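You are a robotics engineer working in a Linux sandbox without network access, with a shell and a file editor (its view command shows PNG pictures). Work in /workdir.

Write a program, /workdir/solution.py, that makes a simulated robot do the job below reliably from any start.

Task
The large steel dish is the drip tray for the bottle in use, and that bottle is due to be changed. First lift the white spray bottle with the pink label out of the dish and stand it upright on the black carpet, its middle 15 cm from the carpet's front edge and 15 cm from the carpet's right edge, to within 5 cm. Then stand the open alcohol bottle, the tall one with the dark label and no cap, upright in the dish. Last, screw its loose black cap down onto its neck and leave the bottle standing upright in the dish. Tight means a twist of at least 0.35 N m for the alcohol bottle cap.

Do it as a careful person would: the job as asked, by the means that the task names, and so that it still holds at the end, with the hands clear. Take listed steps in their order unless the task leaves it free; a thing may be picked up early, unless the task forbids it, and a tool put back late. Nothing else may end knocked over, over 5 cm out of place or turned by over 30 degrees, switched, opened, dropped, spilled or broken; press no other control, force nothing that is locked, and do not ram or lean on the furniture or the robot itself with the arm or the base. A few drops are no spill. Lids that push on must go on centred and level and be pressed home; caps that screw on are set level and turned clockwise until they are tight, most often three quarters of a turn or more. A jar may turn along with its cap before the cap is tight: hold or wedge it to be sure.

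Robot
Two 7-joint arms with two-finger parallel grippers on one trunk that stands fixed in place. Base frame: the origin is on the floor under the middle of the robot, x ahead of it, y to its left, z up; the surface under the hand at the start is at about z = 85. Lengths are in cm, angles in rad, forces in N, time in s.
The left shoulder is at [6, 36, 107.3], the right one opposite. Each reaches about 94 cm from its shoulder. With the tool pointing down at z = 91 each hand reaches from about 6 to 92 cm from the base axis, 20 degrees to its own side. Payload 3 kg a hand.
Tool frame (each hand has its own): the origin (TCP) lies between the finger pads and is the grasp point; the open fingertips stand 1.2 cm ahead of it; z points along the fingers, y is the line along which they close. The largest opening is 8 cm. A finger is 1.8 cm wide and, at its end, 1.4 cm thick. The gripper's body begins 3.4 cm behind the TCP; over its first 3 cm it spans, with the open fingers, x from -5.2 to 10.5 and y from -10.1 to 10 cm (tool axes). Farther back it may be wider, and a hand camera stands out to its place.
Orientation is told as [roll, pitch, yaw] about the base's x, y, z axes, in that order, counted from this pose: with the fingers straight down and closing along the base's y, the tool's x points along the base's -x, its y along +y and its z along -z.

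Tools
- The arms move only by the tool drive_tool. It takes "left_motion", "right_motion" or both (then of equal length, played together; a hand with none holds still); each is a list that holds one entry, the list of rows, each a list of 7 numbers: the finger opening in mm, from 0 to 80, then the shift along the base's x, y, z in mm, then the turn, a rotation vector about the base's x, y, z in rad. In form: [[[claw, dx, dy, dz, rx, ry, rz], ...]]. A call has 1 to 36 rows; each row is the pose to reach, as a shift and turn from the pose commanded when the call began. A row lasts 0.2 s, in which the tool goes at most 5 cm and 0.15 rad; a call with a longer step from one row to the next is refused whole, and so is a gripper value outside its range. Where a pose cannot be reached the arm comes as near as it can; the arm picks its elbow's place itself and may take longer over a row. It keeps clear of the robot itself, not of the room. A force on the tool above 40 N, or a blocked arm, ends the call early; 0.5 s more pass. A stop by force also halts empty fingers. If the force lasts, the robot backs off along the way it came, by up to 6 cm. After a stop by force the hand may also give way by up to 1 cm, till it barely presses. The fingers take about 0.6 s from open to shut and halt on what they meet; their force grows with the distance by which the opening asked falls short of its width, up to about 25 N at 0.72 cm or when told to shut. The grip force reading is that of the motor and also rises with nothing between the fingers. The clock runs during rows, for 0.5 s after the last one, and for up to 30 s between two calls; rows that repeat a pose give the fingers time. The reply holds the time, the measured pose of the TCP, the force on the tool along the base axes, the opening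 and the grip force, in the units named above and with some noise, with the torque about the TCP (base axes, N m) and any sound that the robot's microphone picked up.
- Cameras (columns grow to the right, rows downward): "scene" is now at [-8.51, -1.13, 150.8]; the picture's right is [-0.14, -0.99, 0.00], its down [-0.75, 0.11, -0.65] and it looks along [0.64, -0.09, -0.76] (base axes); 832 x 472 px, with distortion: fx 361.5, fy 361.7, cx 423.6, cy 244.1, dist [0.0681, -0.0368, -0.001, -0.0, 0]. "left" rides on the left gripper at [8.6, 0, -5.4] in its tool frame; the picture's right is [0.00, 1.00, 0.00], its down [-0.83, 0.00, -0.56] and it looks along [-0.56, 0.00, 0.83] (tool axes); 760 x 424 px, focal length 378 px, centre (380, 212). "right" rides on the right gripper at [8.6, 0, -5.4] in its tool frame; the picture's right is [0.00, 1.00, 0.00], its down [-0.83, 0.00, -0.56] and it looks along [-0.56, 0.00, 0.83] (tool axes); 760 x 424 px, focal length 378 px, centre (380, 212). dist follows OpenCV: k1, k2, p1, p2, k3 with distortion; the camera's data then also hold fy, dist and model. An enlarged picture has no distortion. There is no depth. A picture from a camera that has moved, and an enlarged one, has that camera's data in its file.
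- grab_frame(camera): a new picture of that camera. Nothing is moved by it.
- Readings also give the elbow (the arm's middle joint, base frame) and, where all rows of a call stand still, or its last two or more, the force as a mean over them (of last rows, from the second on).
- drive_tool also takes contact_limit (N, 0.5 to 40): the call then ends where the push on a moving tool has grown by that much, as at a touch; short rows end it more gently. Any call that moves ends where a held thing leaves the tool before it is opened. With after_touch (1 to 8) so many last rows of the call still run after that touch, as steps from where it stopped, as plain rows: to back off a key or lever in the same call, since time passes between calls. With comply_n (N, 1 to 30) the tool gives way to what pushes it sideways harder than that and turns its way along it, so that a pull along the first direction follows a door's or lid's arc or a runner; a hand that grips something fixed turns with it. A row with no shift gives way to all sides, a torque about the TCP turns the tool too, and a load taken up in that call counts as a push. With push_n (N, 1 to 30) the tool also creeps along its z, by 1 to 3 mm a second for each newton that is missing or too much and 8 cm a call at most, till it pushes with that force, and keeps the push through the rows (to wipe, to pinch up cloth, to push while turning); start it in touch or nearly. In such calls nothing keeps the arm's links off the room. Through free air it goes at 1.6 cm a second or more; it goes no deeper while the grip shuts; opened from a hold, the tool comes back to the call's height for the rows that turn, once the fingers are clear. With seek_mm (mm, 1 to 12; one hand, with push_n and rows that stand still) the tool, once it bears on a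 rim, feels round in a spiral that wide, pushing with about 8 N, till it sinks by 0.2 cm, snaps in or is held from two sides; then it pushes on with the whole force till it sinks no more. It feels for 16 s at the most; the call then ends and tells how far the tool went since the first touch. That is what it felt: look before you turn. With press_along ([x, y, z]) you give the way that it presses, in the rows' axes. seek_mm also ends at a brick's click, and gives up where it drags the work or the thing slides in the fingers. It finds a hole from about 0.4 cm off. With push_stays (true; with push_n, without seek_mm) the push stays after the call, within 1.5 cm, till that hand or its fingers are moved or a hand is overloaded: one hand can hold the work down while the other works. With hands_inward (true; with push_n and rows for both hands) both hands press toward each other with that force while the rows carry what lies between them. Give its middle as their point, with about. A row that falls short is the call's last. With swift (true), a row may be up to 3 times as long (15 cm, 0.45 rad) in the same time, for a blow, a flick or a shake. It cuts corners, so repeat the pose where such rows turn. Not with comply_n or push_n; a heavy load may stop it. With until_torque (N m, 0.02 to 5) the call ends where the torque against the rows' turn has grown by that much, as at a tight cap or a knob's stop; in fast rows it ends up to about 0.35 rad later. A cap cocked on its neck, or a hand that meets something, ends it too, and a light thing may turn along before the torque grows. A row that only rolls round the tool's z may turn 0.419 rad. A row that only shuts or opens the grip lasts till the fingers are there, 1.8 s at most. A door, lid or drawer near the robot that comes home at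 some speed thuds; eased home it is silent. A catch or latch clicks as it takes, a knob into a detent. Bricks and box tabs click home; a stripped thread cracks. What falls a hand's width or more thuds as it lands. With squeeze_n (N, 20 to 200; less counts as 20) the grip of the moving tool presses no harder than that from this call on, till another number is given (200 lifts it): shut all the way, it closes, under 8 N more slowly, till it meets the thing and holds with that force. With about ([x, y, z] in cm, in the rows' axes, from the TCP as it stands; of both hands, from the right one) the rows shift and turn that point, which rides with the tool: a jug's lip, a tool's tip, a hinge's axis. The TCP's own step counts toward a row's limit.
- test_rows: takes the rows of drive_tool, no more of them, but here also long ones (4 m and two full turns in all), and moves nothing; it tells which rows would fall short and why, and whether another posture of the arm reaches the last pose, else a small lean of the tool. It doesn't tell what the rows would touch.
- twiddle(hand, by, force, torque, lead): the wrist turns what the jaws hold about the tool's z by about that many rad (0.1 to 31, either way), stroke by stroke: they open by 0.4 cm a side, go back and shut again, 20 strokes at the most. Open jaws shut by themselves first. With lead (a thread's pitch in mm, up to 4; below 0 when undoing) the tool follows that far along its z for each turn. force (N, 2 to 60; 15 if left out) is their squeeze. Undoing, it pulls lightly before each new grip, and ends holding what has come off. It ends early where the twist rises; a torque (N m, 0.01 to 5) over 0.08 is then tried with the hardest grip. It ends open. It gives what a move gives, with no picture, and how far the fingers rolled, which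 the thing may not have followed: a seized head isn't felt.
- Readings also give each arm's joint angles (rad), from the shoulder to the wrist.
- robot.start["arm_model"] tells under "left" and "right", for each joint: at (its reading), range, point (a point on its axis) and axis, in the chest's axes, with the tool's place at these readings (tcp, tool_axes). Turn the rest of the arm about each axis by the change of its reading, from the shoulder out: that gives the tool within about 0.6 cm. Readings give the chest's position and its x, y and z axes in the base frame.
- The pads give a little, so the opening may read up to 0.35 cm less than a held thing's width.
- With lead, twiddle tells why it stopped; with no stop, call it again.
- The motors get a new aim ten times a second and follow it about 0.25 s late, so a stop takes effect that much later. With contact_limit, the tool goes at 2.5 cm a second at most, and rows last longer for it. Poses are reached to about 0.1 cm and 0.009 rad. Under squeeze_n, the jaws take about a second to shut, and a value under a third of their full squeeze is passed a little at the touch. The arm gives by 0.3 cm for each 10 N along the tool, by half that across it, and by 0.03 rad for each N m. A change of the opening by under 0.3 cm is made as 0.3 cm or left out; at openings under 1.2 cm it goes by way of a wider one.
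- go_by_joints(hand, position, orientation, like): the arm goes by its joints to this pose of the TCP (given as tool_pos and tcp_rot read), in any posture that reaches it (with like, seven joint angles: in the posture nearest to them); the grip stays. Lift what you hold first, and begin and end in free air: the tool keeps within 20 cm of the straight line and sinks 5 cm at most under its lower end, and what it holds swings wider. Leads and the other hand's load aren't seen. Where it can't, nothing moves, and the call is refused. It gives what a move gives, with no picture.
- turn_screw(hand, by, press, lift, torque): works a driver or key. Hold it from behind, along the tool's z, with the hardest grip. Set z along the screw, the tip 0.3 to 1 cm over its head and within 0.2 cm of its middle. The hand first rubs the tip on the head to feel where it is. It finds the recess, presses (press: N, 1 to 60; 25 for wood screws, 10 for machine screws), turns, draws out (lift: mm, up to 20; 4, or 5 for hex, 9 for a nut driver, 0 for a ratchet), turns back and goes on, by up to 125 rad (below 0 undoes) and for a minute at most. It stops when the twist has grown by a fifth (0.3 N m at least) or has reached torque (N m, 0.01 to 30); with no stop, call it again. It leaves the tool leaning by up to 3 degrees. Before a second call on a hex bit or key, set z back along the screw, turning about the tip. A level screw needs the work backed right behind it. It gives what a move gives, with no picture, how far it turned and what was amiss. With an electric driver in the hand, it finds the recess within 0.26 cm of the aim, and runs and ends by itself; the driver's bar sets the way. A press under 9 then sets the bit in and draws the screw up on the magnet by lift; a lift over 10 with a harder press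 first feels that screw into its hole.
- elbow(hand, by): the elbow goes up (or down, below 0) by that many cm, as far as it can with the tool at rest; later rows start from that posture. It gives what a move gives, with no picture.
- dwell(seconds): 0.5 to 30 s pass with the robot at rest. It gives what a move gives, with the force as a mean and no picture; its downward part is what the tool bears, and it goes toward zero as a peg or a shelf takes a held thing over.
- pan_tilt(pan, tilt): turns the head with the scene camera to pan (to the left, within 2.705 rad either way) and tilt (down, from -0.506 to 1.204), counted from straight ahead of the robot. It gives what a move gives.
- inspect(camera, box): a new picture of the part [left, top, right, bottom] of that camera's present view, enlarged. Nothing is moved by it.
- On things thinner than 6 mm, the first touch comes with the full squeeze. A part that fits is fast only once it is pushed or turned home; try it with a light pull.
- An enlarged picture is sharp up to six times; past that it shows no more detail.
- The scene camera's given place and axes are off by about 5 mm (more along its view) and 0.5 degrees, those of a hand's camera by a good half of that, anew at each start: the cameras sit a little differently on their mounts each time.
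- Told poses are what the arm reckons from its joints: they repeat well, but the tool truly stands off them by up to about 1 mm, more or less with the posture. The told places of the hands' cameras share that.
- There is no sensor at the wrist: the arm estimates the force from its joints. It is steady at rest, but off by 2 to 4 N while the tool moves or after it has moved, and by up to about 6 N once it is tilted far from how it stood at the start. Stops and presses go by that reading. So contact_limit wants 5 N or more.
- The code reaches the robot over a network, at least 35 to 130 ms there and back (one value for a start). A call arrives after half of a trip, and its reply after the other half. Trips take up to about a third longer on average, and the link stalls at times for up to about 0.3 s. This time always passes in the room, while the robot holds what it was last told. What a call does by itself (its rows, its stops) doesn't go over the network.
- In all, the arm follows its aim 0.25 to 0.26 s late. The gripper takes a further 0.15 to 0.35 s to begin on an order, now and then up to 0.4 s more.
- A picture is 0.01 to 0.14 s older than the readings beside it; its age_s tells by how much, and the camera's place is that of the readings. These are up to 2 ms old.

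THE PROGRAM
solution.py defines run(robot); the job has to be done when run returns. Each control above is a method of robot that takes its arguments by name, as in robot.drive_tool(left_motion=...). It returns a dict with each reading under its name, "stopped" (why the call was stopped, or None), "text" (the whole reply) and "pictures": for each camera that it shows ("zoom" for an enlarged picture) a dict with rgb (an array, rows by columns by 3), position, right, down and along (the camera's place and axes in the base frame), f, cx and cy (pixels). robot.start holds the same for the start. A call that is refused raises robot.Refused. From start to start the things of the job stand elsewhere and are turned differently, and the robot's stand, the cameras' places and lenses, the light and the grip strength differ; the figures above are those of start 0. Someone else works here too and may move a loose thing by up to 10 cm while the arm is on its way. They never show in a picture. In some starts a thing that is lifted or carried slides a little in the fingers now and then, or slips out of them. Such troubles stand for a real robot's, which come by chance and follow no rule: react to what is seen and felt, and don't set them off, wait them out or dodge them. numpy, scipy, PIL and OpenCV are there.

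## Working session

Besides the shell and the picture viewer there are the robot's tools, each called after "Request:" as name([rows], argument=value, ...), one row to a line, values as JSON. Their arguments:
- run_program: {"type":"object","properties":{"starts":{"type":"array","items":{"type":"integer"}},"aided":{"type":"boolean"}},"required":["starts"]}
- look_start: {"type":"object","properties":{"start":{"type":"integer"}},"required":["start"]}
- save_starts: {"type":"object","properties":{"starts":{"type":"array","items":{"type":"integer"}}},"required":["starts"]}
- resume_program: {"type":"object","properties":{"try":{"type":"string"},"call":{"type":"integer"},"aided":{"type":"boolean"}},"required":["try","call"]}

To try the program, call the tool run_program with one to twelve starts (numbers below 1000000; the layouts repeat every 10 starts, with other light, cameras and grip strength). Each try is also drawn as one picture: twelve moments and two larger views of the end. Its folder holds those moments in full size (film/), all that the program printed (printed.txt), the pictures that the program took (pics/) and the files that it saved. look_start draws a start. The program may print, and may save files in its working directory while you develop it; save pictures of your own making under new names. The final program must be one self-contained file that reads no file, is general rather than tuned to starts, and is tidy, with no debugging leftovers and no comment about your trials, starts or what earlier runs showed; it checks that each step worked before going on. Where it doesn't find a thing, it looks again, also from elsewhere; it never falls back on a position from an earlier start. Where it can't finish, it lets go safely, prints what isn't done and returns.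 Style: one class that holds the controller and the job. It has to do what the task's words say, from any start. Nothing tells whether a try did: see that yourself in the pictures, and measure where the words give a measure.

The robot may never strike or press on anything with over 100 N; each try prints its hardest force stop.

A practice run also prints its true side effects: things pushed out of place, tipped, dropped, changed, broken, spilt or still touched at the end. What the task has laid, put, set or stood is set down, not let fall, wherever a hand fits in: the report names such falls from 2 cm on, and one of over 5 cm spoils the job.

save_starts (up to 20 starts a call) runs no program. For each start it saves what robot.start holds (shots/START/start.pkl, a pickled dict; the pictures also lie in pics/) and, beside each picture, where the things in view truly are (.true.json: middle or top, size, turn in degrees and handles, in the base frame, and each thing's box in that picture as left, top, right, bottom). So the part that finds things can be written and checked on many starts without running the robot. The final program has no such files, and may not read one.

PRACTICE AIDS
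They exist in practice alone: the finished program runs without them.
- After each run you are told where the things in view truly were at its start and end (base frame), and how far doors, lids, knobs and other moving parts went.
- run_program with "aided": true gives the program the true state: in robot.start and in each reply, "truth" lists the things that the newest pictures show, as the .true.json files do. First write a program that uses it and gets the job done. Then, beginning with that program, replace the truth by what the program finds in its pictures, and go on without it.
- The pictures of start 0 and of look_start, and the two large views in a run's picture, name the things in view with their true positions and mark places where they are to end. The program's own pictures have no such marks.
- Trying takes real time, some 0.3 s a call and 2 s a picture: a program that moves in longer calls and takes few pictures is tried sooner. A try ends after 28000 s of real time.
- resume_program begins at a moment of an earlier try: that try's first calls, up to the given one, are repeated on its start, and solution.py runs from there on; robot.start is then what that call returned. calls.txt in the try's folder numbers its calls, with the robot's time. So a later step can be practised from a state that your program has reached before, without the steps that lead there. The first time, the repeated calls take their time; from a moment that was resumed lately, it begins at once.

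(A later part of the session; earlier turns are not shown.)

Request:
run_program(starts=[2030,3141,4252,5363,6474,7585,8696,9707,10818,11929,12034,13147])

```text
start 2030: the program ran to its end; ended at 287 s after 167 calls; force stops 0; side effects: none; picture: runs/033_start2030/film.png
truly, at the start (base frame, cm): glue activator bottle middle [35.2, -20.0, 95.6], turned -90.0 degrees; black bench carpet top [64.0, 5.0, 85.6], turned -90.0 degrees; alcohol bottle middle [33.6, 2.9, 94.2], turned 76.0 degrees; parts dish top [35.2, -20.0, 86.4], turned -90.0 degrees; activator spray button middle [35.2, -20.0, 105.9], slid to -0.0 (shut 0.0, open 0.4); soldering iron middle [83.5, -37.8, 88.9], turned -90.0 degrees; cored solder wire middle [77.6, -34.9, 85.1], turned -87.0 degrees; soldering iron cradle middle [83.5, -39.8, 87.3], turned -90.0 degrees; soldering station power key middle [93.9, -42.8, 92.5], slid to -0.0 (shut 0.0, open 0.2); steel parts dish middle [35.2, -20.0, 87.1], turned -90.0 degrees; alcohol bottle cap middle [35.0, 15.0, 85.8], turned -90.0 degrees; single coil pickup middle [81.5, -9.6, 86.3], turned -82.0 degrees; soldering heat dial middle [93.1, -41.6, 88.3], turned to -0.0 degrees (shut -120.0, open 120.0)
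truly, at the end (base frame, cm): glue activator bottle middle [63.2, -1.7, 94.8], turned -118.0 degrees; black bench carpet top [64.0, 5.0, 85.6], turned -90.0 degrees; alcohol bottle middle [35.1, -19.7, 95.6], turned 113.0 degrees; parts dish top [35.2, -20.0, 86.4], turned -90.0 degrees; alcohol bottle cap middle [35.1, -19.7, 104.3], turned 13.0 degrees; steel parts dish middle [35.2, -20.0, 87.1], turned -90.0 degrees; activator spray button middle [63.2, -1.7, 105.1], slid to -0.0 (shut 0.0, open 0.4); soldering iron middle [83.5, -37.8, 88.9], turned -90.0 degrees
truly, parts that move: activator spray button slides from 0 (shut) to 4 (open) mm: -0 at the start, -0 to -0 on the way, -0 at the end; soldering station power key slides from 0 (shut) to 2 (open) mm: -0 at the start, -0 to -0 on the way, -0 at the end; soldering heat dial turns from -120 (shut) to 120 (open) degrees: -0 at the start, -0 to -0 on the way, -0 at the end; multimeter dial turns from 0 (shut) to 180 (open) degrees: 0 at the start, 0 to 0 on the way, 0 at the end
Done.

start 3141: the program ran to its end; ended at 270 s after 157 calls; force stops 0; side effects: none; picture: runs/033_start3141/film.png
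truly, at the start (base frame, cm): glue activator bottle middle [35.2, -25.0, 95.6], turned -90.0 degrees; black bench carpet top [64.0, 0.0, 85.6], turned -90.0 degrees; alcohol bottle middle [35.1, -12.8, 94.2], turned 58.0 degrees; parts dish top [35.2, -25.0, 86.4], turned -90.0 degrees; activator spray button middle [35.2, -25.0, 105.9], slid to -0.0 (shut 0.0, open 0.4); alcohol bottle cap middle [35.0, 10.0, 85.8], turned -90.0 degrees; cored solder wire middle [77.7, -39.9, 85.1], turned -87.0 degrees; soldering iron middle [83.5, -42.8, 88.9], turned -90.0 degrees; steel parts dish middle [35.2, -25.0, 87.1], turned -90.0 degrees
truly, at the end (base frame, cm): glue activator bottle middle [62.3, -6.7, 94.8], turned -118.0 degrees; black bench carpet top [64.0, 0.0, 85.6], turned -90.0 degrees; alcohol bottle middle [35.1, -25.0, 95.6], turned 22.0 degrees; parts dish top [35.2, -25.0, 86.4], turned -90.0 degrees; alcohol bottle cap middle [35.1, -25.0, 104.3], turned 2.0 degrees; activator spray button middle [62.3, -6.7, 105.1], slid to -0.0 (shut 0.0, open 0.4); steel parts dish middle [35.2, -25.0, 87.1], turned -90.0 degrees; cored solder wire middle [77.7, -39.9, 85.1], turned -87.0 degrees; soldering iron middle [83.5, -42.8, 88.9], turned -90.0 degrees
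truly, parts that move: activator spray button slides from 0 (shut) to 4 (open) mm: -0 at the start, -0 to -0 on the way, -0 at the end; multimeter dial turns from 0 (shut) to 180 (open) degrees: 0 at the start, 0 to 0 on the way, 0 at the end
Done.

start 4252: the program ran to its end; ended at 281 s after 167 calls; force stops 0; side effects: none; picture: runs/033_start4252/film.png
truly, at the start (base frame, cm): glue activator bottle middle [40.2, -20.0, 95.6], turned -90.0 degrees; black bench carpet top [69.0, 5.0, 85.6], turned -90.0 degrees; alcohol bottle middle [41.8, -1.4, 94.2], turned -106.0 degrees; parts dish top [40.2, -20.0, 86.4], turned -90.0 degrees; activator spray button middle [40.2, -20.0, 105.9], slid to -0.0 (shut 0.0, open 0.4); alcohol bottle cap middle [40.0, 15.0, 85.8], turned -90.0 degrees; steel parts dish middle [40.2, -20.0, 87.1], turned -90.0 degrees
truly, at the end (base frame, cm): glue activator bottle middle [67.7, -1.3, 94.8], turned -118.0 degrees; black bench carpet top [69.0, 5.0, 85.6], turned -90.0 degrees; alcohol bottle middle [40.2, -19.9, 95.6], turned -63.0 degrees; parts dish top [40.2, -20.0, 86.4], turned -90.0 degrees; alcohol bottle cap middle [40.2, -19.9, 104.3], turned 6.0 degrees; steel parts dish middle [40.2, -20.0, 87.1], turned -90.0 degrees; activator spray button middle [67.7, -1.3, 105.1], slid to -0.0 (shut 0.0, open 0.4)
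truly, parts that move: activator spray button slides from 0 (shut) to 4 (open) mm: -0 at the start, -0 to -0 on the way, -0 at the end; multimeter dial turns from 0 (shut) to 180 (open) degrees: 0 at the start, 0 to 0 on the way, 0 at the end
Done.

start 5363: the program ran to its end; ended at 298 s after 165 calls; force stops 0; side effects: none; picture: runs/033_start5363/film.png
truly, at the start (base frame, cm): glue activator bottle middle [35.2, -20.0, 95.6], turned -90.0 degrees; black bench carpet top [64.0, 5.0, 85.6], turned -90.0 degrees; alcohol bottle middle [34.2, 1.3, 94.2], turned -150.0 degrees; parts dish top [35.2, -20.0, 86.4], turned -90.0 degrees; activator spray button middle [35.2, -20.0, 105.9], slid to -0.0 (shut 0.0, open 0.4); steel parts dish middle [35.2, -20.0, 87.1], turned -90.0 degrees; cored solder wire middle [77.6, -34.9, 85.1], turned -87.0 degrees; soldering iron middle [83.5, -37.8, 88.9], turned -90.0 degrees; single coil pickup middle [81.5, -9.6, 86.3], turned -82.0 degrees
truly, at the end (base frame, cm): glue activator bottle middle [62.6, -1.7, 94.8], turned -116.0 degrees; black bench carpet top [64.0, 5.0, 85.6], turned -90.0 degrees; alcohol bottle middle [35.3, -20.2, 95.6], turned -156.0 degrees; parts dish top [35.2, -20.0, 86.4], turned -90.0 degrees; alcohol bottle cap middle [35.3, -20.2, 104.3], turned 11.0 degrees; steel parts dish middle [35.2, -20.0, 87.1], turned -90.0 degrees; activator spray button middle [62.6, -1.7, 105.1], slid to -0.0 (shut 0.0, open 0.4); cored solder wire middle [77.6, -34.9, 85.1], turned -87.0 degrees; soldering iron middle [83.5, -37.8, 88.9], turned -90.0 degrees
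truly, parts that move: activator spray button slides from 0 (shut) to 4 (open) mm: -0 at the start, -0 to -0 on the way, -0 at the end; multimeter dial turns from 0 (shut) to 180 (open) degrees: 0 at the start, 0 to 0 on the way, 0 at the end
Done.

start 6474: the program ran to its end; ended at 297 s after 173 calls; force stops 0; side effects: none; picture: runs/033_start6474/film.png
truly, at the start (base frame, cm): glue activator bottle middle [40.2, -20.0, 95.6], turned -90.0 degrees; black bench carpet top [69.0, 5.0, 85.6], turned -90.0 degrees; alcohol bottle middle [42.3, 9.0, 94.2], turned 73.0 degrees; parts dish top [40.2, -20.0, 86.4], turned -90.0 degrees; activator spray button middle [40.2, -20.0, 105.9], slid to -0.0 (shut 0.0, open 0.4); alcohol bottle cap middle [40.0, 15.0, 85.8], turned -90.0 degrees; steel parts dish middle [40.2, -20.0, 87.1], turned -90.0 degrees; cored solder wire middle [82.6, -34.9, 85.1], turned -87.0 degrees; soldering iron middle [88.5, -37.8, 88.9], turned -90.0 degrees; single coil pickup middle [86.5, -9.6, 86.3], turned -82.0 degrees; amplifier fuse middle [84.0, -4.0, 85.9], turned -20.0 degrees
truly, at the end (base frame, cm): glue activator bottle middle [67.2, -1.7, 94.8], turned -118.0 degrees; black bench carpet top [69.0, 5.0, 85.6], turned -90.0 degrees; alcohol bottle middle [39.7, -19.9, 95.6], turned 124.0 degrees; parts dish top [40.2, -20.0, 86.4], turned -90.0 degrees; alcohol bottle cap middle [39.7, -19.9, 104.3], turned 5.0 degrees; steel parts dish middle [40.2, -20.0, 87.1], turned -90.0 degrees; activator spray button middle [67.2, -1.7, 105.1], slid to -0.0 (shut 0.0, open 0.4)
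truly, parts that move: activator spray button slides from 0 (shut) to 4 (open) mm: -0 at the start, -0 to -0 on the way, -0 at the end; multimeter dial turns from 0 (shut) to 180 (open) degrees: 0 at the start, 0 to 0 on the way, 0 at the end
Done.

start 7585: the program ran to its end; ended at 274 s after 156 calls; force stops 0; side effects: none; picture: runs/033_start7585/film.png
truly, at the start (base frame, cm): glue activator bottle middle [45.2, -20.0, 95.6], turned -90.0 degrees; black bench carpet top [74.0, 5.0, 85.6], turned -90.0 degrees; alcohol bottle middle [45.8, -7.5, 94.2], turned 170.0 degrees; parts dish top [45.2, -20.0, 86.4], turned -90.0 degrees; activator spray button middle [45.2, -20.0, 105.9], slid to -0.0 (shut 0.0, open 0.4); alcohol bottle cap middle [45.0, 15.0, 85.8], turned -90.0 degrees; steel parts dish middle [45.2, -20.0, 87.1], turned -90.0 degrees
truly, at the end (base frame, cm): glue activator bottle middle [72.7, -2.0, 94.8], turned -118.0 degrees; black bench carpet top [74.0, 5.0, 85.6], turned -90.0 degrees; alcohol bottle middle [44.9, -19.9, 95.6], turned -165.0 degrees; parts dish top [45.2, -20.0, 86.4], turned -90.0 degrees; alcohol bottle cap middle [44.9, -19.9, 104.3], turned 0.0 degrees; steel parts dish middle [45.2, -20.0, 87.1], turned -90.0 degrees; activator spray button middle [72.7, -2.0, 105.1], slid to -0.0 (shut 0.0, open 0.4)
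truly, parts that move: activator spray button slides from 0 (shut) to 4 (open) mm: -0 at the start, -0 to -0 on the way, -0 at the end; multimeter dial turns from 0 (shut) to 180 (open) degrees: 0 at the start, 0 to 0 on the way, 0 at the end
Done.

start 8696: the program ran to its end; ended at 277 s after 168 calls; force stops 0; side effects: none; picture: runs/033_start8696/film.png
truly, at the start (base frame, cm): glue activator bottle middle [40.2, -25.0, 95.6], turned -90.0 degrees; black bench carpet top [69.0, 0.0, 85.6], turned -90.0 degrees; alcohol bottle middle [39.6, -4.7, 94.2], turned 60.0 degrees; parts dish top [40.2, -25.0, 86.4], turned -90.0 degrees; activator spray button middle [40.2, -25.0, 105.9], slid to -0.0 (shut 0.0, open 0.4); steel parts dish middle [40.2, -25.0, 87.1], turned -90.0 degrees; alcohol bottle cap middle [40.0, 10.0, 85.8], turned -90.0 degrees
truly, at the end (base frame, cm): glue activator bottle middle [67.7, -6.8, 94.8], turned -118.0 degrees; black bench carpet top [69.0, 0.0, 85.6], turned -90.0 degrees; alcohol bottle middle [40.3, -24.8, 95.6], turned 18.0 degrees; parts dish top [40.2, -25.0, 86.4], turned -90.0 degrees; alcohol bottle cap middle [40.3, -24.8, 104.3], turned 7.0 degrees; steel parts dish middle [40.2, -25.0, 87.1], turned -90.0 degrees; activator spray button middle [67.7, -6.8, 105.1], slid to -0.0 (shut 0.0, open 0.4)
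truly, parts that move: activator spray button slides from 0 (shut) to 4 (open) mm: -0 at the start, -0 to -0 on the way, -0 at the end; multimeter dial turns from 0 (shut) to 180 (open) degrees: 0 at the start, 0 to 0 on the way, 0 at the end
Done.

start 9707: the program ran to its end; ended at 293 s after 167 calls; force stops 0; side effects: none; picture: runs/033_start9707/film.png
truly, at the start (base frame, cm): glue activator bottle middle [40.2, -20.0, 95.6], turned -90.0 degrees; black bench carpet top [69.0, 5.0, 85.6], turned -90.0 degrees; alcohol bottle middle [40.1, 8.9, 94.2], turned -16.0 degrees; parts dish top [40.2, -20.0, 86.4], turned -90.0 degrees; activator spray button middle [40.2, -20.0, 105.9], slid to -0.0 (shut 0.0, open 0.4); alcohol bottle cap middle [40.0, 15.0, 85.8], turned -90.0 degrees; steel parts dish middle [40.2, -20.0, 87.1], turned -90.0 degrees
truly, at the end (base frame, cm): glue activator bottle middle [67.3, -1.3, 94.8], turned -118.0 degrees; black bench carpet top [69.0, 5.0, 85.6], turned -90.0 degrees; alcohol bottle middle [40.2, -20.0, 95.6], turned 22.0 degrees; parts dish top [40.2, -20.0, 86.4], turned -90.0 degrees; alcohol bottle cap middle [40.2, -20.0, 104.3], turned 5.0 degrees; steel parts dish middle [40.2, -20.0, 87.1], turned -90.0 degrees; activator spray button middle [67.3, -1.3, 105.1], slid to -0.0 (shut 0.0, open 0.4)
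truly, parts that move: activator spray button slides from 0 (shut) to 4 (open) mm: -0 at the start, -0 to -0 on the way, -0 at the end; multimeter dial turns from 0 (shut) to 180 (open) degrees: 0 at the start, 0 to 0 on the way, 0 at the end
Done.

start 10818: the program ran to its end; ended at 286 s after 164 calls; force stops 0; side effects: none; picture: runs/033_start10818/film.png
truly, at the start (base frame, cm): glue activator bottle middle [45.2, -20.0, 95.6], turned -90.0 degrees; black bench carpet top [74.0, 5.0, 85.6], turned -90.0 degrees; alcohol bottle middle [46.3, -1.9, 94.2], turned 148.0 degrees; parts dish top [45.2, -20.0, 86.4], turned -90.0 degrees; activator spray button middle [45.2, -20.0, 105.9], slid to -0.0 (shut 0.0, open 0.4); alcohol bottle cap middle [45.0, 15.0, 85.8], turned -90.0 degrees; steel parts dish middle [45.2, -20.0, 87.1], turned -90.0 degrees; cored solder wire middle [87.6, -34.9, 85.1], turned -87.0 degrees
truly, at the end (base frame, cm): glue activator bottle middle [72.8, -1.7, 94.8], turned -118.0 degrees; black bench carpet top [74.0, 5.0, 85.6], turned -90.0 degrees; alcohol bottle middle [45.2, -20.0, 95.6], turned 112.0 degrees; parts dish top [45.2, -20.0, 86.4], turned -90.0 degrees; alcohol bottle cap middle [45.2, -20.0, 104.3], turned 3.0 degrees; steel parts dish middle [45.2, -20.0, 87.1], turned -90.0 degrees; activator spray button middle [72.8, -1.7, 105.1], slid to -0.0 (shut 0.0, open 0.4)
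truly, parts that move: activator spray button slides from 0 (shut) to 4 (open) mm: -0 at the start, -0 to -0 on the way, -0 at the end; multimeter dial turns from 0 (shut) to 180 (open) degrees: 0 at the start, 0 to 0 on the way, 0 at the end
Done.

start 11929: the program ran to its end; ended at 286 s after 165 calls; force stops 0; side effects: none; picture: runs/033_start11929/film.png
truly, at the start (base frame, cm): glue activator bottle middle [45.2, -20.0, 95.6], turned -90.0 degrees; black bench carpet top [74.0, 5.0, 85.6], turned -90.0 degrees; alcohol bottle middle [43.8, -0.4, 94.2], turned 69.0 degrees; parts dish top [45.2, -20.0, 86.4], turned -90.0 degrees; activator spray button middle [45.2, -20.0, 105.9], slid to -0.0 (shut 0.0, open 0.4); steel parts dish middle [45.2, -20.0, 87.1], turned -90.0 degrees; alcohol bottle cap middle [45.0, 15.0, 85.8], turned -90.0 degrees; grey jack lead middle [88.5, 45.5, 89.4]
truly, at the end (base frame, cm): glue activator bottle middle [72.8, -1.4, 94.8], turned -118.0 degrees; black bench carpet top [74.0, 5.0, 85.6], turned -90.0 degrees; alcohol bottle middle [45.3, -20.0, 95.6], turned 27.0 degrees; parts dish top [45.2, -20.0, 86.4], turned -90.0 degrees; alcohol bottle cap middle [45.3, -20.0, 104.3], turned 4.0 degrees; steel parts dish middle [45.2, -20.0, 87.1], turned -90.0 degrees; activator spray button middle [72.8, -1.4, 105.1], slid to -0.0 (shut 0.0, open 0.4)
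truly, parts that move: activator spray button slides from 0 (shut) to 4 (open) mm: -0 at the start, -0 to -0 on the way, -0 at the end; multimeter dial turns from 0 (shut) to 180 (open) degrees: 0 at the start, 0 to 0 on the way, 0 at the end
Done.

start 12034: the program ran to its end; ended at 289 s after 167 calls; force stops 0; side effects: none; picture: runs/033_start12034/film.png
truly, at the start (base frame, cm): glue activator bottle middle [40.2, -20.0, 95.6], turned -90.0 degrees; black bench carpet top [69.0, 5.0, 85.6], turned -90.0 degrees; alcohol bottle middle [42.3, 9.0, 94.2], turned 73.0 degrees; parts dish top [40.2, -20.0, 86.4], turned -90.0 degrees; activator spray button middle [40.2, -20.0, 105.9], slid to -0.0 (shut 0.0, open 0.4); steel parts dish middle [40.2, -20.0, 87.1], turned -90.0 degrees; alcohol bottle cap middle [40.0, 15.0, 85.8], turned -90.0 degrees
truly, at the end (base frame, cm): glue activator bottle middle [67.9, -1.7, 94.8], turned -118.0 degrees; black bench carpet top [69.0, 5.0, 85.6], turned -90.0 degrees; alcohol bottle middle [39.7, -19.6, 95.6], turned 127.0 degrees; parts dish top [40.2, -20.0, 86.4], turned -90.0 degrees; alcohol bottle cap middle [39.7, -19.6, 104.3], turned 1.0 degrees; steel parts dish middle [40.2, -20.0, 87.1], turned -90.0 degrees; activator spray button middle [67.9, -1.7, 105.1], slid to -0.0 (shut 0.0, open 0.4)
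truly, parts that move: activator spray button slides from 0 (shut) to 4 (open) mm: -0 at the start, -0 to -0 on the way, -0 at the end; multimeter dial turns from 0 (shut) to 180 (open) degrees: 0 at the start, 0 to 0 on the way, 0 at the end
Done.

start 13147: the program ran to its end; ended at 297 s after 181 calls; force stops 0; side effects: none; picture: runs/033_start13147/film.png
truly, at the start (base frame, cm): glue activator bottle middle [40.2, -20.0, 95.6], turned -90.0 degrees; black bench carpet top [69.0, 5.0, 85.6], turned -90.0 degrees; alcohol bottle middle [40.1, 8.9, 94.2], turned -16.0 degrees; parts dish top [40.2, -20.0, 86.4], turned -90.0 degrees; activator spray button middle [40.2, -20.0, 105.9], slid to -0.0 (shut 0.0, open 0.4); steel parts dish middle [40.2, -20.0, 87.1], turned -90.0 degrees; alcohol bottle cap middle [40.0, 15.0, 85.8], turned -90.0 degrees
truly, at the end (base frame, cm): glue activator bottle middle [67.8, -1.9, 94.8], turned -115.0 degrees; black bench carpet top [69.0, 5.0, 85.6], turned -90.0 degrees; alcohol bottle middle [40.0, -20.1, 95.6], turned 31.0 degrees; parts dish top [40.2, -20.0, 86.4], turned -90.0 degrees; alcohol bottle cap middle [40.0, -20.1, 104.3], turned 15.0 degrees; steel parts dish middle [40.2, -20.0, 87.1], turned -90.0 degrees; activator spray button middle [67.8, -1.9, 105.1], slid to -0.0 (shut 0.0, open 0.4)
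truly, parts that move: activator spray button slides from 0 (shut) to 4 (open) mm: -0 at the start, -0 to -0 on the way, -0 at the end; multimeter dial turns from 0 (shut) to 180 (open) degrees: 0 at the start, 0 to 0 on the way, 0 at the end
Done.
```

```bash
cd /workdir/runs; for d in 033_*; do python - "$d" <<'EOF'
import sys
d=sys.argv[1]
L=[l.split() for l in open(d+'/calls.txt') if l.strip() and l.split()[0].isdigit()]
c={'drive_tool':'d','grab_frame':'g','inspect':'i','twiddle':'T','pan_tilt':'p'}
print(d[9:].rjust(6),''.join(c.get(l[3],'?') for l in L))
EOF
done; ls 033_start13147/pics | wc -l; ls 033_start13147/pics | head -150 | grep png | tr '\n' ' '
```

```text
 10818 pddggggigigiiidiidgdgiddiidididididididididididdddddgiiiddiidgdgddididididididididiididddddidgigidgdgddddgdgdgidgdgdggdddgdgdgddddTdddddddddddddddddddddddddidddiiii
 11929 pddggggigigiiidiidgdgiddiidididididididididididididdddddgiiiddiidgdgddididididididididiididddddidgigidgdgddddgdgdgidgdgdggdddgdgdgddddTddddddddddddddddddddddidddiiii
 12034 pddggggigigiiidiidgdgiddiidididididididididididdddddgiiiddiidgdgddididididididididididiididddddidgigidgdgddddgdgdgidgdgdggdddgdgdgddddTddddddddddddddddddddddddidddiiii
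 13147 pddggggigigiiidiidgdgiddiididididididididididididididdddddgiiiddigidgiiddgdgddidididididididididididiididddddidgigidgdgddddgdgdgidgdgdggdddgdgdgddddTddddddddddddddddddddddddidddiiii
  2030 pddggggigigiiidiidgdgiddiidididididididididididididdddddgiiiddiidgdgddididididididididiididddddidgigidgdgddddgdgdgidgdgdggdddgdgdgddddTddddddddddddddddddddddddidddiiii
  3141 pddggggigigiiidiidgdgiddiidididididididididididdddddgiiiddiidgdgddidididididiididddddidgigidgdgddddgdgdgidgdgdggdddgdgdgddddTddddddddddddddddddddddddidddiiii
  4252 pddggggigigiiidiidgdgiddiidididididididididididididdddddgiiiddiidgdgddididididididididiididddddidgigidgdgddddgdgdgidgdgdggdddgdgdgddddTddddddddddddddddddddddddidddiiii
  5363 pddggggigigiiidiidgdgiddiidididididididididididdddddgiiiddiidgdgddididididididididiididddddidgigidgdgddddgdgdgidgdgdggdddgdgdgdddddddTdddddddddddddddddddddddidddiiii
  6474 pddggggigigiiidiidgdgiddiidididididididididididdddddgiiiddigidgiiddgdgddididididididididididiididddddidgigidgdgddddgdgdgidgdgdggdddgdgdgddddTddddddddddddddddddddddddidddiiii
  7585 pddggggigigiiidiidgdgiddiidididididididididididdddddgiiiddiidgdgddidididididiididddddidgigidgdgddddgdgdgidgdgdggdddgdgdgddddTdddddddddddddddddddddddidddiiii
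  8696 pddggggiiigigiiidiidgdgiddiidididididididididididdddddgiiiddiidgdgddididididididididiididddddidgigidgdgddddgdgdgidgdgdggdddgdgdgddddTdddddddddddddddddddddddddddidddiiii
  9707 pddggggigigiiidiidgdgiddiidididididididididididdddddgiiiddiidgdgddididididididididididiididddddidgigidgdgddddgdgdgidgdgdggdddgdgdgddddTddddddddddddddddddddddddidddiiii
166
000_left.png 000_right.png 000_scene.png 005_left.png 006_right.png 007_scene.png 008_scene.png 009_zoom.png 010_scene.png 011_zoom.png 012_scene.png 013_zoom.png 014_zoom.png 015_zoom.png 018_zoom.png 019_zoom.png 022_right.png 024_right.png 025_zoom.png 029_zoom.png 030_zoom.png 033_zoom.png 035_zoom.png 037_zoom.png 040_zoom.png 042_zoom.png 044_zoom.png 047_zoom.png 049_zoom.png 051_zoom.png 054_zoom.png 056_zoom.png 058_zoom.png 061_zoom.png 070_right.png 071_zoom.png 072_zoom.png 073_zoom.png 077_zoom.png 078_scene.png 079_zoom.png 081_scene.png 082_zoom.png 083_zoom.png 088_right.png 090_right.png 094_zoom.png 096_zoom.png 098_zoom.png 101_zoom.png 103_zoom.png 106_zoom.png 108_zoom.png 110_zoom.png 113_zoom.png 115_zoom.png 117_zoom.png 120_zoom.png 121_zoom.png 123_zoom.png 130_zoom.png 133_right.png 134_zoom.png 135_scene.png 136_zoom.png 138_right.png 140_right.png 147_left.png 149_left.png 152_left.png 153_zoom.png 155_left.png 158_left.png 160_left.png 161_left.png 
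```

View /workdir/runs/033_start13147/film.png

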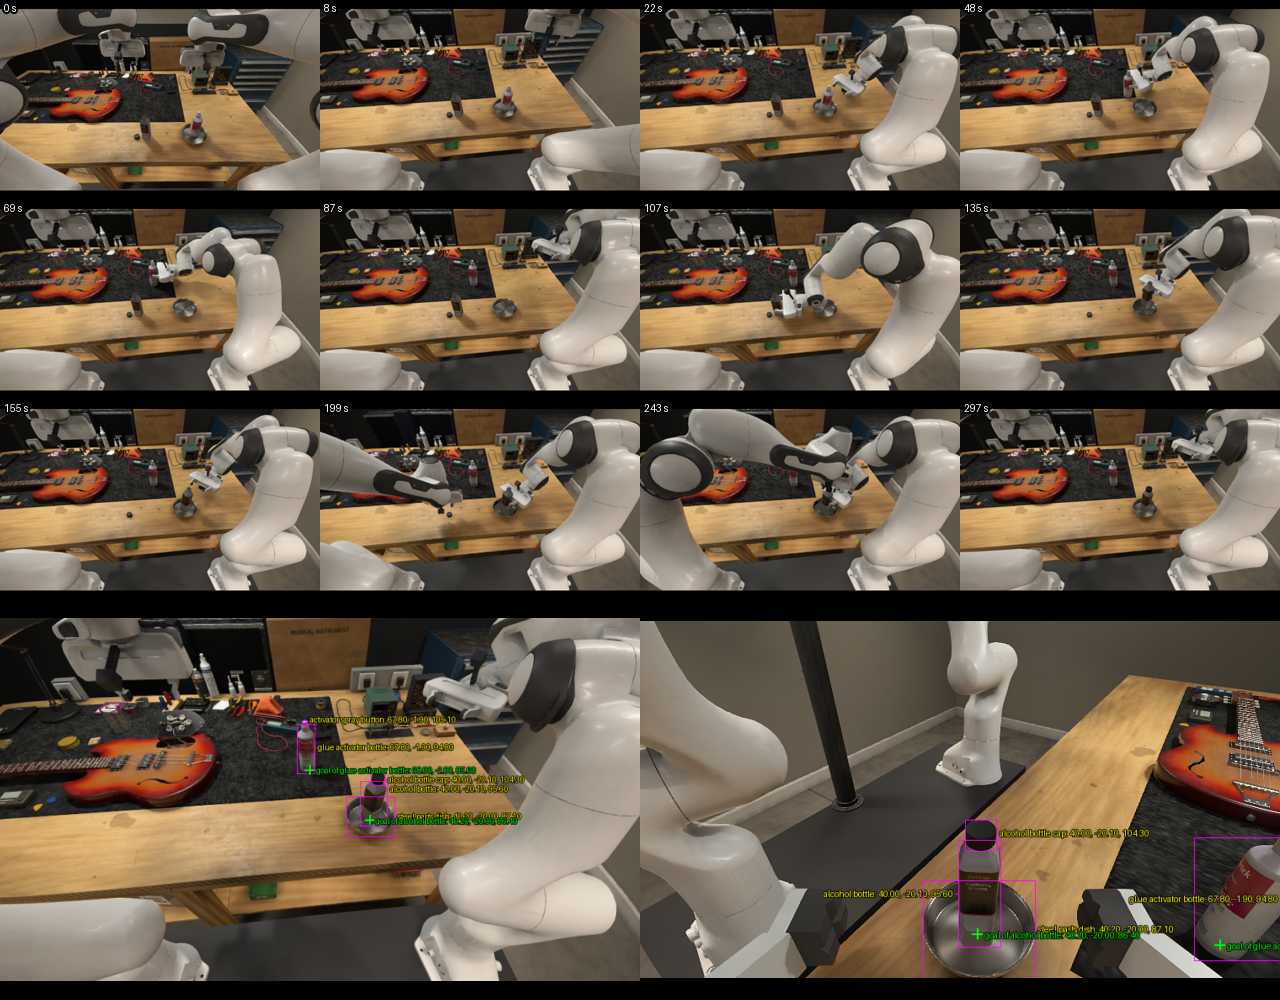

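Request:
run_program(starts=[200,201,202,203,204,205,206,207,208,209,210,211])

```text
start 200: the program ran to its end; ended at 335 s after 183 calls; force stops 0; side effects: none; picture: runs/034_start200/film.png
truly, at the start (base frame, cm): glue activator bottle middle [35.2, -20.0, 95.6], turned -90.0 degrees; black bench carpet top [64.0, 5.0, 85.6], turned -90.0 degrees; alcohol bottle middle [33.6, 2.9, 94.2], turned 76.0 degrees; parts dish top [35.2, -20.0, 86.4], turned -90.0 degrees; activator spray button middle [35.2, -20.0, 105.9], slid to -0.0 (shut 0.0, open 0.4); cored solder wire middle [77.6, -34.9, 85.1], turned -87.0 degrees; soldering iron middle [83.5, -37.8, 88.9], turned -90.0 degrees; alcohol bottle cap middle [35.0, 15.0, 85.8], turned -90.0 degrees; grey jack lead middle [78.5, 45.5, 89.4]; test lead middle [85.5, 14.9, 86.3]; steel parts dish middle [35.2, -20.0, 87.1], turned -90.0 degrees; soldering iron cradle middle [83.5, -39.8, 87.3], turned -90.0 degrees
truly, at the end (base frame, cm): glue activator bottle middle [62.3, -1.3, 94.8], turned -118.0 degrees; black bench carpet top [64.0, 5.0, 85.6], turned -90.0 degrees; alcohol bottle middle [35.0, -19.9, 95.6], turned 125.0 degrees; parts dish top [35.2, -20.0, 86.4], turned -90.0 degrees; alcohol bottle cap middle [35.0, -19.9, 104.3], turned 9.0 degrees; steel parts dish middle [35.2, -20.0, 87.1], turned -90.0 degrees; activator spray button middle [62.3, -1.3, 105.1], slid to -0.0 (shut 0.0, open 0.4); cored solder wire middle [77.6, -34.9, 85.1], turned -87.0 degrees; soldering iron middle [83.5, -37.8, 88.9], turned -90.0 degrees
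truly, parts that move: activator spray button slides from 0 (shut) to 4 (open) mm: -0 at the start, -0 to -0 on the way, -0 at the end; multimeter dial turns from 0 (shut) to 180 (open) degrees: 0 at the start, 0 to 0 on the way, 0 at the end
Done.

start 201: the program ran to its end; ended at 275 s after 160 calls; force stops 0; side effects: none; picture: runs/034_start201/film.png
truly, at the start (base frame, cm): glue activator bottle middle [35.2, -25.0, 95.6], turned -90.0 degrees; black bench carpet top [64.0, 0.0, 85.6], turned -90.0 degrees; alcohol bottle middle [35.1, -12.8, 94.2], turned 58.0 degrees; parts dish top [35.2, -25.0, 86.4], turned -90.0 degrees; activator spray button middle [35.2, -25.0, 105.9], slid to -0.0 (shut 0.0, open 0.4); alcohol bottle cap middle [35.0, 10.0, 85.8], turned -90.0 degrees; steel parts dish middle [35.2, -25.0, 87.1], turned -90.0 degrees; amplifier fuse middle [79.0, -9.0, 85.9], turned -20.0 degrees; test lead middle [85.5, 9.9, 86.3]
truly, at the end (base frame, cm): glue activator bottle middle [61.5, -6.5, 94.8], turned -114.0 degrees; black bench carpet top [64.0, 0.0, 85.6], turned -90.0 degrees; alcohol bottle middle [35.6, -25.0, 95.6], turned 27.0 degrees; parts dish top [35.2, -25.0, 86.4], turned -90.0 degrees; alcohol bottle cap middle [35.6, -25.0, 104.3], turned 0.0 degrees; activator spray button middle [61.5, -6.5, 105.1], slid to -0.0 (shut 0.0, open 0.4); steel parts dish middle [35.2, -25.0, 87.1], turned -90.0 degrees; cored solder wire middle [77.6, -39.9, 85.1], turned -87.0 degrees; soldering iron middle [83.5, -42.8, 88.9], turned -90.0 degrees
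truly, parts that move: activator spray button slides from 0 (shut) to 4 (open) mm: -0 at the start, -0 to -0 on the way, -0 at the end; multimeter dial turns from 0 (shut) to 180 (open) degrees: 0 at the start, 0 to 0 on the way, 0 at the end
Done.

start 202: the program ran to its end; ended at 286 s after 171 calls; force stops 0; side effects: none; picture: runs/034_start202/film.png
truly, at the start (base frame, cm): glue activator bottle middle [40.2, -20.0, 95.6], turned -90.0 degrees; black bench carpet top [69.0, 5.0, 85.6], turned -90.0 degrees; alcohol bottle middle [41.8, -1.4, 94.2], turned -106.0 degrees; parts dish top [40.2, -20.0, 86.4], turned -90.0 degrees; activator spray button middle [40.2, -20.0, 105.9], slid to -0.0 (shut 0.0, open 0.4); steel parts dish middle [40.2, -20.0, 87.1], turned -90.0 degrees
truly, at the end (base frame, cm): glue activator bottle middle [68.0, -1.8, 94.8], turned -118.0 degrees; black bench carpet top [69.0, 5.0, 85.6], turned -90.0 degrees; alcohol bottle middle [39.8, -19.9, 95.6], turned -150.0 degrees; parts dish top [40.2, -20.0, 86.4], turned -90.0 degrees; alcohol bottle cap middle [39.8, -19.9, 104.3], turned 6.0 degrees; steel parts dish middle [40.2, -20.0, 87.1], turned -90.0 degrees; activator spray button middle [68.0, -1.8, 105.1], slid to -0.0 (shut 0.0, open 0.4)
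truly, parts that move: activator spray button slides from 0 (shut) to 4 (open) mm: -0 at the start, -0 to -0 on the way, -0 at the end; multimeter dial turns from 0 (shut) to 180 (open) degrees: 0 at the start, 0 to 0 on the way, 0 at the end
Done.

start 203: the program ran to its end; ended at 278 s after 164 calls; force stops 0; side effects: none; picture: runs/034_start203/film.png
truly, at the start (base frame, cm): glue activator bottle middle [35.2, -20.0, 95.6], turned -90.0 degrees; black bench carpet top [64.0, 5.0, 85.6], turned -90.0 degrees; alcohol bottle middle [34.2, 1.3, 94.2], turned -150.0 degrees; parts dish top [35.2, -20.0, 86.4], turned -90.0 degrees; activator spray button middle [35.2, -20.0, 105.9], slid to -0.0 (shut 0.0, open 0.4); steel parts dish middle [35.2, -20.0, 87.1], turned -90.0 degrees; alcohol bottle cap middle [35.0, 15.0, 85.8], turned -90.0 degrees
truly, at the end (base frame, cm): glue activator bottle middle [62.6, -1.9, 94.8], turned -115.0 degrees; black bench carpet top [64.0, 5.0, 85.6], turned -90.0 degrees; alcohol bottle middle [35.0, -19.9, 95.6], turned -154.0 degrees; parts dish top [35.2, -20.0, 86.4], turned -90.0 degrees; alcohol bottle cap middle [35.0, -19.9, 104.3], turned 11.0 degrees; steel parts dish middle [35.2, -20.0, 87.1], turned -90.0 degrees; activator spray button middle [62.6, -1.9, 105.1], slid to -0.0 (shut 0.0, open 0.4); cored solder wire middle [77.6, -34.9, 85.1], turned -87.0 degrees; soldering iron middle [83.5, -37.8, 88.9], turned -90.0 degrees
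truly, parts that move: activator spray button slides from 0 (shut) to 4 (open) mm: -0 at the start, -0 to -0 on the way, -0 at the end; multimeter dial turns from 0 (shut) to 180 (open) degrees: 0 at the start, 0 to 0 on the way, 0 at the end
Done.

start 204: the program ran to its end; ended at 312 s after 186 calls; force stops 0; side effects: none; picture: runs/034_start204/film.png
truly, at the start (base frame, cm): glue activator bottle middle [40.2, -20.0, 95.6], turned -90.0 degrees; black bench carpet top [69.0, 5.0, 85.6], turned -90.0 degrees; alcohol bottle middle [42.3, 9.0, 94.2], turned 73.0 degrees; parts dish top [40.2, -20.0, 86.4], turned -90.0 degrees; activator spray button middle [40.2, -20.0, 105.9], slid to -0.0 (shut 0.0, open 0.4); alcohol bottle cap middle [40.0, 15.0, 85.8], turned -90.0 degrees; steel parts dish middle [40.2, -20.0, 87.1], turned -90.0 degrees
truly, at the end (base frame, cm): glue activator bottle middle [66.5, -1.7, 94.8], turned -115.0 degrees; black bench carpet top [69.0, 5.0, 85.6], turned -90.0 degrees; alcohol bottle middle [40.0, -20.1, 95.6], turned 122.0 degrees; parts dish top [40.2, -20.0, 86.4], turned -90.0 degrees; alcohol bottle cap middle [40.0, -20.1, 104.3], turned 24.0 degrees; steel parts dish middle [40.2, -20.0, 87.1], turned -90.0 degrees; activator spray button middle [66.5, -1.7, 105.1], slid to -0.0 (shut 0.0, open 0.4)
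truly, parts that move: activator spray button slides from 0 (shut) to 4 (open) mm: -0 at the start, -0 to -0 on the way, -0 at the end; multimeter dial turns from 0 (shut) to 180 (open) degrees: 0 at the start, 0 to 0 on the way, 0 at the end
Done.

start 205: the program ran to its end; ended at 277 s after 163 calls; force stops 0; side effects: none; picture: runs/034_start205/film.png
truly, at the start (base frame, cm): glue activator bottle middle [45.2, -20.0, 95.6], turned -90.0 degrees; black bench carpet top [74.0, 5.0, 85.6], turned -90.0 degrees; alcohol bottle middle [45.8, -7.5, 94.2], turned 170.0 degrees; parts dish top [45.2, -20.0, 86.4], turned -90.0 degrees; activator spray button middle [45.2, -20.0, 105.9], slid to -0.0 (shut 0.0, open 0.4); alcohol bottle cap middle [45.0, 15.0, 85.8], turned -90.0 degrees; steel parts dish middle [45.2, -20.0, 87.1], turned -90.0 degrees
truly, at the end (base frame, cm): glue activator bottle middle [72.7, -1.3, 94.8], turned -118.0 degrees; black bench carpet top [74.0, 5.0, 85.6], turned -90.0 degrees; alcohol bottle middle [45.2, -20.0, 95.6], turned -158.0 degrees; parts dish top [45.2, -20.0, 86.4], turned -90.0 degrees; alcohol bottle cap middle [45.2, -20.0, 104.3], turned 1.0 degrees; steel parts dish middle [45.2, -20.0, 87.1], turned -90.0 degrees; activator spray button middle [72.7, -1.3, 105.1], slid to -0.0 (shut 0.0, open 0.4)
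truly, parts that move: activator spray button slides from 0 (shut) to 4 (open) mm: -0 at the start, -0 to -0 on the way, -0 at the end; multimeter dial turns from 0 (shut) to 180 (open) degrees: 0 at the start, 0 to 0 on the way, 0 at the end
Done.

start 206: the program ran to its end; ended at 277 s after 165 calls; force stops 0; side effects: none; picture: runs/034_start206/film.png
truly, at the start (base frame, cm): glue activator bottle middle [40.2, -25.0, 95.6], turned -90.0 degrees; black bench carpet top [69.0, 0.0, 85.6], turned -90.0 degrees; alcohol bottle middle [39.6, -4.7, 94.2], turned 60.0 degrees; parts dish top [40.2, -25.0, 86.4], turned -90.0 degrees; activator spray button middle [40.2, -25.0, 105.9], slid to -0.0 (shut 0.0, open 0.4); steel parts dish middle [40.2, -25.0, 87.1], turned -90.0 degrees; alcohol bottle cap middle [40.0, 10.0, 85.8], turned -90.0 degrees
truly, at the end (base frame, cm): glue activator bottle middle [67.1, -6.6, 94.8], turned -115.0 degrees; black bench carpet top [69.0, 0.0, 85.6], turned -90.0 degrees; alcohol bottle middle [40.0, -24.9, 95.6], turned 13.0 degrees; parts dish top [40.2, -25.0, 86.4], turned -90.0 degrees; alcohol bottle cap middle [40.0, -24.9, 104.3], turned 3.0 degrees; steel parts dish middle [40.2, -25.0, 87.1], turned -90.0 degrees; activator spray button middle [67.1, -6.6, 105.1], slid to -0.0 (shut 0.0, open 0.4)
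truly, parts that move: activator spray button slides from 0 (shut) to 4 (open) mm: -0 at the start, -0 to -0 on the way, -0 at the end; multimeter dial turns from 0 (shut) to 180 (open) degrees: 0 at the start, 0 to 0 on the way, 0 at the end
Done.

start 207: the program ran to its end; ended at 289 s after 175 calls; force stops 0; side effects: none; picture: runs/034_start207/film.png
truly, at the start (base frame, cm): glue activator bottle middle [40.2, -20.0, 95.6], turned -90.0 degrees; black bench carpet top [69.0, 5.0, 85.6], turned -90.0 degrees; alcohol bottle middle [40.1, 8.9, 94.2], turned -16.0 degrees; parts dish top [40.2, -20.0, 86.4], turned -90.0 degrees; activator spray button middle [40.2, -20.0, 105.9], slid to -0.0 (shut 0.0, open 0.4); grey jack lead middle [83.5, 45.5, 89.4]; steel parts dish middle [40.2, -20.0, 87.1], turned -90.0 degrees; alcohol bottle cap middle [40.0, 15.0, 85.8], turned -90.0 degrees; thin ground lead middle [82.0, 50.1, 88.4]; test lead middle [90.5, 14.9, 86.3]; braided pickup lead middle [82.3, 53.0, 88.9]; wired control plate middle [89.6, 50.3, 94.1], turned -84.0 degrees
truly, at the end (base frame, cm): glue activator bottle middle [68.0, -1.2, 94.8], turned -115.0 degrees; black bench carpet top [69.0, 5.0, 85.6], turned -90.0 degrees; alcohol bottle middle [40.2, -20.0, 95.6], turned 31.0 degrees; parts dish top [40.2, -20.0, 86.4], turned -90.0 degrees; alcohol bottle cap middle [40.2, -20.0, 104.3], turned 8.0 degrees; steel parts dish middle [40.2, -20.0, 87.1], turned -90.0 degrees; activator spray button middle [68.0, -1.2, 105.1], slid to -0.0 (shut 0.0, open 0.4)
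truly, parts that move: activator spray button slides from 0 (shut) to 4 (open) mm: -0 at the start, -0 to -0 on the way, -0 at the end; multimeter dial turns from 0 (shut) to 180 (open) degrees: 0 at the start, 0 to 0 on the way, 0 at the end
Done.

start 208: the program ran to its end; ended at 325 s after 195 calls; force stops 0; side effects: none; picture: runs/034_start208/film.png
truly, at the start (base frame, cm): glue activator bottle middle [45.2, -20.0, 95.6], turned -90.0 degrees; black bench carpet top [74.0, 5.0, 85.6], turned -90.0 degrees; alcohol bottle middle [46.3, -1.9, 94.2], turned 148.0 degrees; parts dish top [45.2, -20.0, 86.4], turned -90.0 degrees; activator spray button middle [45.2, -20.0, 105.9], slid to -0.0 (shut 0.0, open 0.4); alcohol bottle cap middle [45.0, 15.0, 85.8], turned -90.0 degrees; steel parts dish middle [45.2, -20.0, 87.1], turned -90.0 degrees
truly, at the end (base frame, cm): glue activator bottle middle [72.5, -1.7, 94.8], turned -140.0 degrees; black bench carpet top [74.0, 5.0, 85.6], turned -90.0 degrees; alcohol bottle middle [45.3, -20.0, 95.6], turned 113.0 degrees; parts dish top [45.2, -20.0, 86.4], turned -90.0 degrees; alcohol bottle cap middle [45.3, -20.0, 104.3], turned 17.0 degrees; steel parts dish middle [45.2, -20.0, 87.1], turned -90.0 degrees; activator spray button middle [72.5, -1.7, 105.1], slid to -0.0 (shut 0.0, open 0.4)
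truly, parts that move: activator spray button slides from 0 (shut) to 4 (open) mm: -0 at the start, -0 to -0 on the way, -0 at the end; multimeter dial turns from 0 (shut) to 180 (open) degrees: 0 at the start, 0 to 0 on the way, 0 at the end
Done.

start 209: the program ran to its end; ended at 286 s after 163 calls; force stops 0; side effects: none; picture: runs/034_start209/film.png
truly, at the start (base frame, cm): glue activator bottle middle [45.2, -20.0, 95.6], turned -90.0 degrees; black bench carpet top [74.0, 5.0, 85.6], turned -90.0 degrees; alcohol bottle middle [43.8, -0.4, 94.2], turned 69.0 degrees; parts dish top [45.2, -20.0, 86.4], turned -90.0 degrees; activator spray button middle [45.2, -20.0, 105.9], slid to -0.0 (shut 0.0, open 0.4); alcohol bottle cap middle [45.0, 15.0, 85.8], turned -90.0 degrees; steel parts dish middle [45.2, -20.0, 87.1], turned -90.0 degrees
truly, at the end (base frame, cm): glue activator bottle middle [72.0, -1.4, 94.8], turned -115.0 degrees; black bench carpet top [74.0, 5.0, 85.6], turned -90.0 degrees; alcohol bottle middle [44.9, -20.0, 95.6], turned 21.0 degrees; parts dish top [45.2, -20.0, 86.4], turned -90.0 degrees; alcohol bottle cap middle [44.9, -20.0, 104.3], turned 1.0 degrees; steel parts dish middle [45.2, -20.0, 87.1], turned -90.0 degrees; activator spray button middle [72.0, -1.4, 105.1], slid to -0.0 (shut 0.0, open 0.4)
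truly, parts that move: activator spray button slides from 0 (shut) to 4 (open) mm: -0 at the start, -0 to -0 on the way, -0 at the end; multimeter dial turns from 0 (shut) to 180 (open) degrees: 0 at the start, 0 to 0 on the way, 0 at the end
Done.

start 210: the program ran to its end; ended at 295 s after 162 calls; force stops 0; side effects: none; picture: runs/034_start210/film.png
truly, at the start (base frame, cm): glue activator bottle middle [35.2, -20.0, 95.6], turned -90.0 degrees; black bench carpet top [64.0, 5.0, 85.6], turned -90.0 degrees; alcohol bottle middle [33.6, 2.9, 94.2], turned 76.0 degrees; parts dish top [35.2, -20.0, 86.4], turned -90.0 degrees; activator spray button middle [35.2, -20.0, 105.9], slid to -0.0 (shut 0.0, open 0.4); alcohol bottle cap middle [35.0, 15.0, 85.8], turned -90.0 degrees
truly, at the end (base frame, cm): glue activator bottle middle [62.7, -1.7, 94.8], turned -118.0 degrees; black bench carpet top [64.0, 5.0, 85.6], turned -90.0 degrees; alcohol bottle middle [35.4, -20.1, 95.6], turned 108.0 degrees; parts dish top [35.2, -20.0, 86.4], turned -90.0 degrees; alcohol bottle cap middle [35.4, -20.1, 104.3], turned 1.0 degrees; steel parts dish middle [35.2, -20.0, 87.1], turned -90.0 degrees; activator spray button middle [62.7, -1.7, 105.1], slid to -0.0 (shut 0.0, open 0.4); cored solder wire middle [77.6, -34.9, 85.1], turned -87.0 degrees; soldering iron middle [83.5, -37.8, 88.9], turned -90.0 degrees
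truly, parts that move: activator spray button slides from 0 (shut) to 4 (open) mm: -0 at the start, -0 to -0 on the way, -0 at the end; multimeter dial turns from 0 (shut) to 180 (open) degrees: 0 at the start, 0 to 0 on the way, 0 at the end
Done.

start 211: the program ran to its end; ended at 286 s after 166 calls; force stops 0; side effects: none; picture: runs/034_start211/film.png
truly, at the start (base frame, cm): glue activator bottle middle [35.2, -25.0, 95.6], turned -90.0 degrees; black bench carpet top [64.0, 0.0, 85.6], turned -90.0 degrees; alcohol bottle middle [35.1, -12.8, 94.2], turned 58.0 degrees; parts dish top [35.2, -25.0, 86.4], turned -90.0 degrees; activator spray button middle [35.2, -25.0, 105.9], slid to -0.0 (shut 0.0, open 0.4); steel parts dish middle [35.2, -25.0, 87.1], turned -90.0 degrees
truly, at the end (base frame, cm): glue activator bottle middle [62.9, -6.6, 94.8], turned -118.0 degrees; black bench carpet top [64.0, 0.0, 85.6], turned -90.0 degrees; alcohol bottle middle [35.3, -25.0, 95.6], turned 19.0 degrees; parts dish top [35.2, -25.0, 86.4], turned -90.0 degrees; alcohol bottle cap middle [35.3, -25.0, 104.3], turned -13.0 degrees; activator spray button middle [62.9, -6.6, 105.1], slid to -0.0 (shut 0.0, open 0.4); steel parts dish middle [35.2, -25.0, 87.1], turned -90.0 degrees; cored solder wire middle [77.6, -39.9, 85.1], turned -87.0 degrees; soldering iron middle [83.5, -42.8, 88.9], turned -90.0 degrees
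truly, parts that move: activator spray button slides from 0 (shut) to 4 (open) mm: -0 at the start, -0 to -0 on the way, -0 at the end; multimeter dial turns from 0 (shut) to 180 (open) degrees: 0 at the start, 0 to 0 on the way, 0 at the end
Done.
```

```bash
cd /workdir; cat > dev/seq.py <<'EOF'
import sys,glob
c={'drive_tool':'d','grab_frame':'g','inspect':'i','twiddle':'T','pan_tilt':'p'}
for d in sorted(sum([glob.glob('/workdir/runs/'+a+'*') for a in sys.argv[1:]],[])):
    L=[l.split() for l in open(d+'/calls.txt') if l.strip() and l.split()[0].isdigit()]
    print(d.split('start')[-1].rjust(6),''.join(c.get(l[3],'?') for l in L))
EOF
python dev/seq.py 034_start200 034_start204 034_start208 034_start207 034_start202; ls runs/034_start208/pics | grep png | tr '\n' ' '
```

```text
   200 pddggggigigiiidiidgdgiddiidididididididididididdddddgiiiddiidgdgddididididididididiididddddidgigidgdgddddgdgdgidgdgdggdddgdgdgddddTddddddddddddddddTdddddddddddddddddddddddddddidddiiii
   202 pddggggigigiiidiidgdgiddiidididididididididididididdddddgiiiddiidgdgddididididididididiididddddidgigiddiidgdgddddgdgdgidgdgdggdddgdgdgddddTddddddddddddddddddddddddidddiiii
   204 pddggggigigiiidiidgdgiddiidididididididididididdddddgiiiddiidgdgddididididididididididiididddddidgigidgdgddddgdgdgidgdgdggdddgddddddddiigdgdggdddgdgdgdddTddddddddddddddddddddddddidddiiii
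   207 pddgdggggigigiiidiidgdgiddiidididididididididididididdddddgiiiddiidgdgddidididididididididididiididddddidgigidgdgddddgdgdgidgdgdggdddgdgdgddddTddddddddddddddddddddddddidddiiii
   208 pddggggigigiiidiidgdgiddiidididididididididididdddddgiddiidgdgddiidididididdddddgiiiddiidgdgddididididididididiididddddidgigidgdgddddgdgdgidgdgdggdddgdgdgddddTddddddddddddddddddddddddddddidddiiii
000_left.png 000_right.png 000_scene.png 005_left.png 006_right.png 007_scene.png 008_scene.png 009_zoom.png 010_scene.png 011_zoom.png 012_scene.png 013_zoom.png 014_zoom.png 015_zoom.png 018_zoom.png 019_zoom.png 022_right.png 024_right.png 025_zoom.png 029_zoom.png 030_zoom.png 033_zoom.png 035_zoom.png 038_zoom.png 040_zoom.png 043_zoom.png 045_zoom.png 048_zoom.png 050_zoom.png 052_zoom.png 055_zoom.png 064_right.png 065_zoom.png 068_zoom.png 069_zoom.png 073_right.png 075_right.png 079_zoom.png 080_zoom.png 082_zoom.png 085_zoom.png 087_zoom.png 090_zoom.png 099_right.png 100_zoom.png 101_zoom.png 102_zoom.png 106_zoom.png 107_zoom.png 110_right.png 112_right.png 116_zoom.png 118_zoom.png 120_zoom.png 122_zoom.png 125_zoom.png 127_zoom.png 129_zoom.png 131_zoom.png 134_zoom.png 135_zoom.png 137_zoom.png 144_zoom.png 147_right.png 148_zoom.png 149_scene.png 150_zoom.png 152_right.png 154_right.png 161_left.png 163_left.png 165_left.png 166_zoom.png 169_left.png 171_left.png 174_left.png 175_left.png 179_left.png 181_left.png 184_left.png 222_zoom.png 226_zoom.png 227_zoom.png 228_zoom.png 229_zoom.png 
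```

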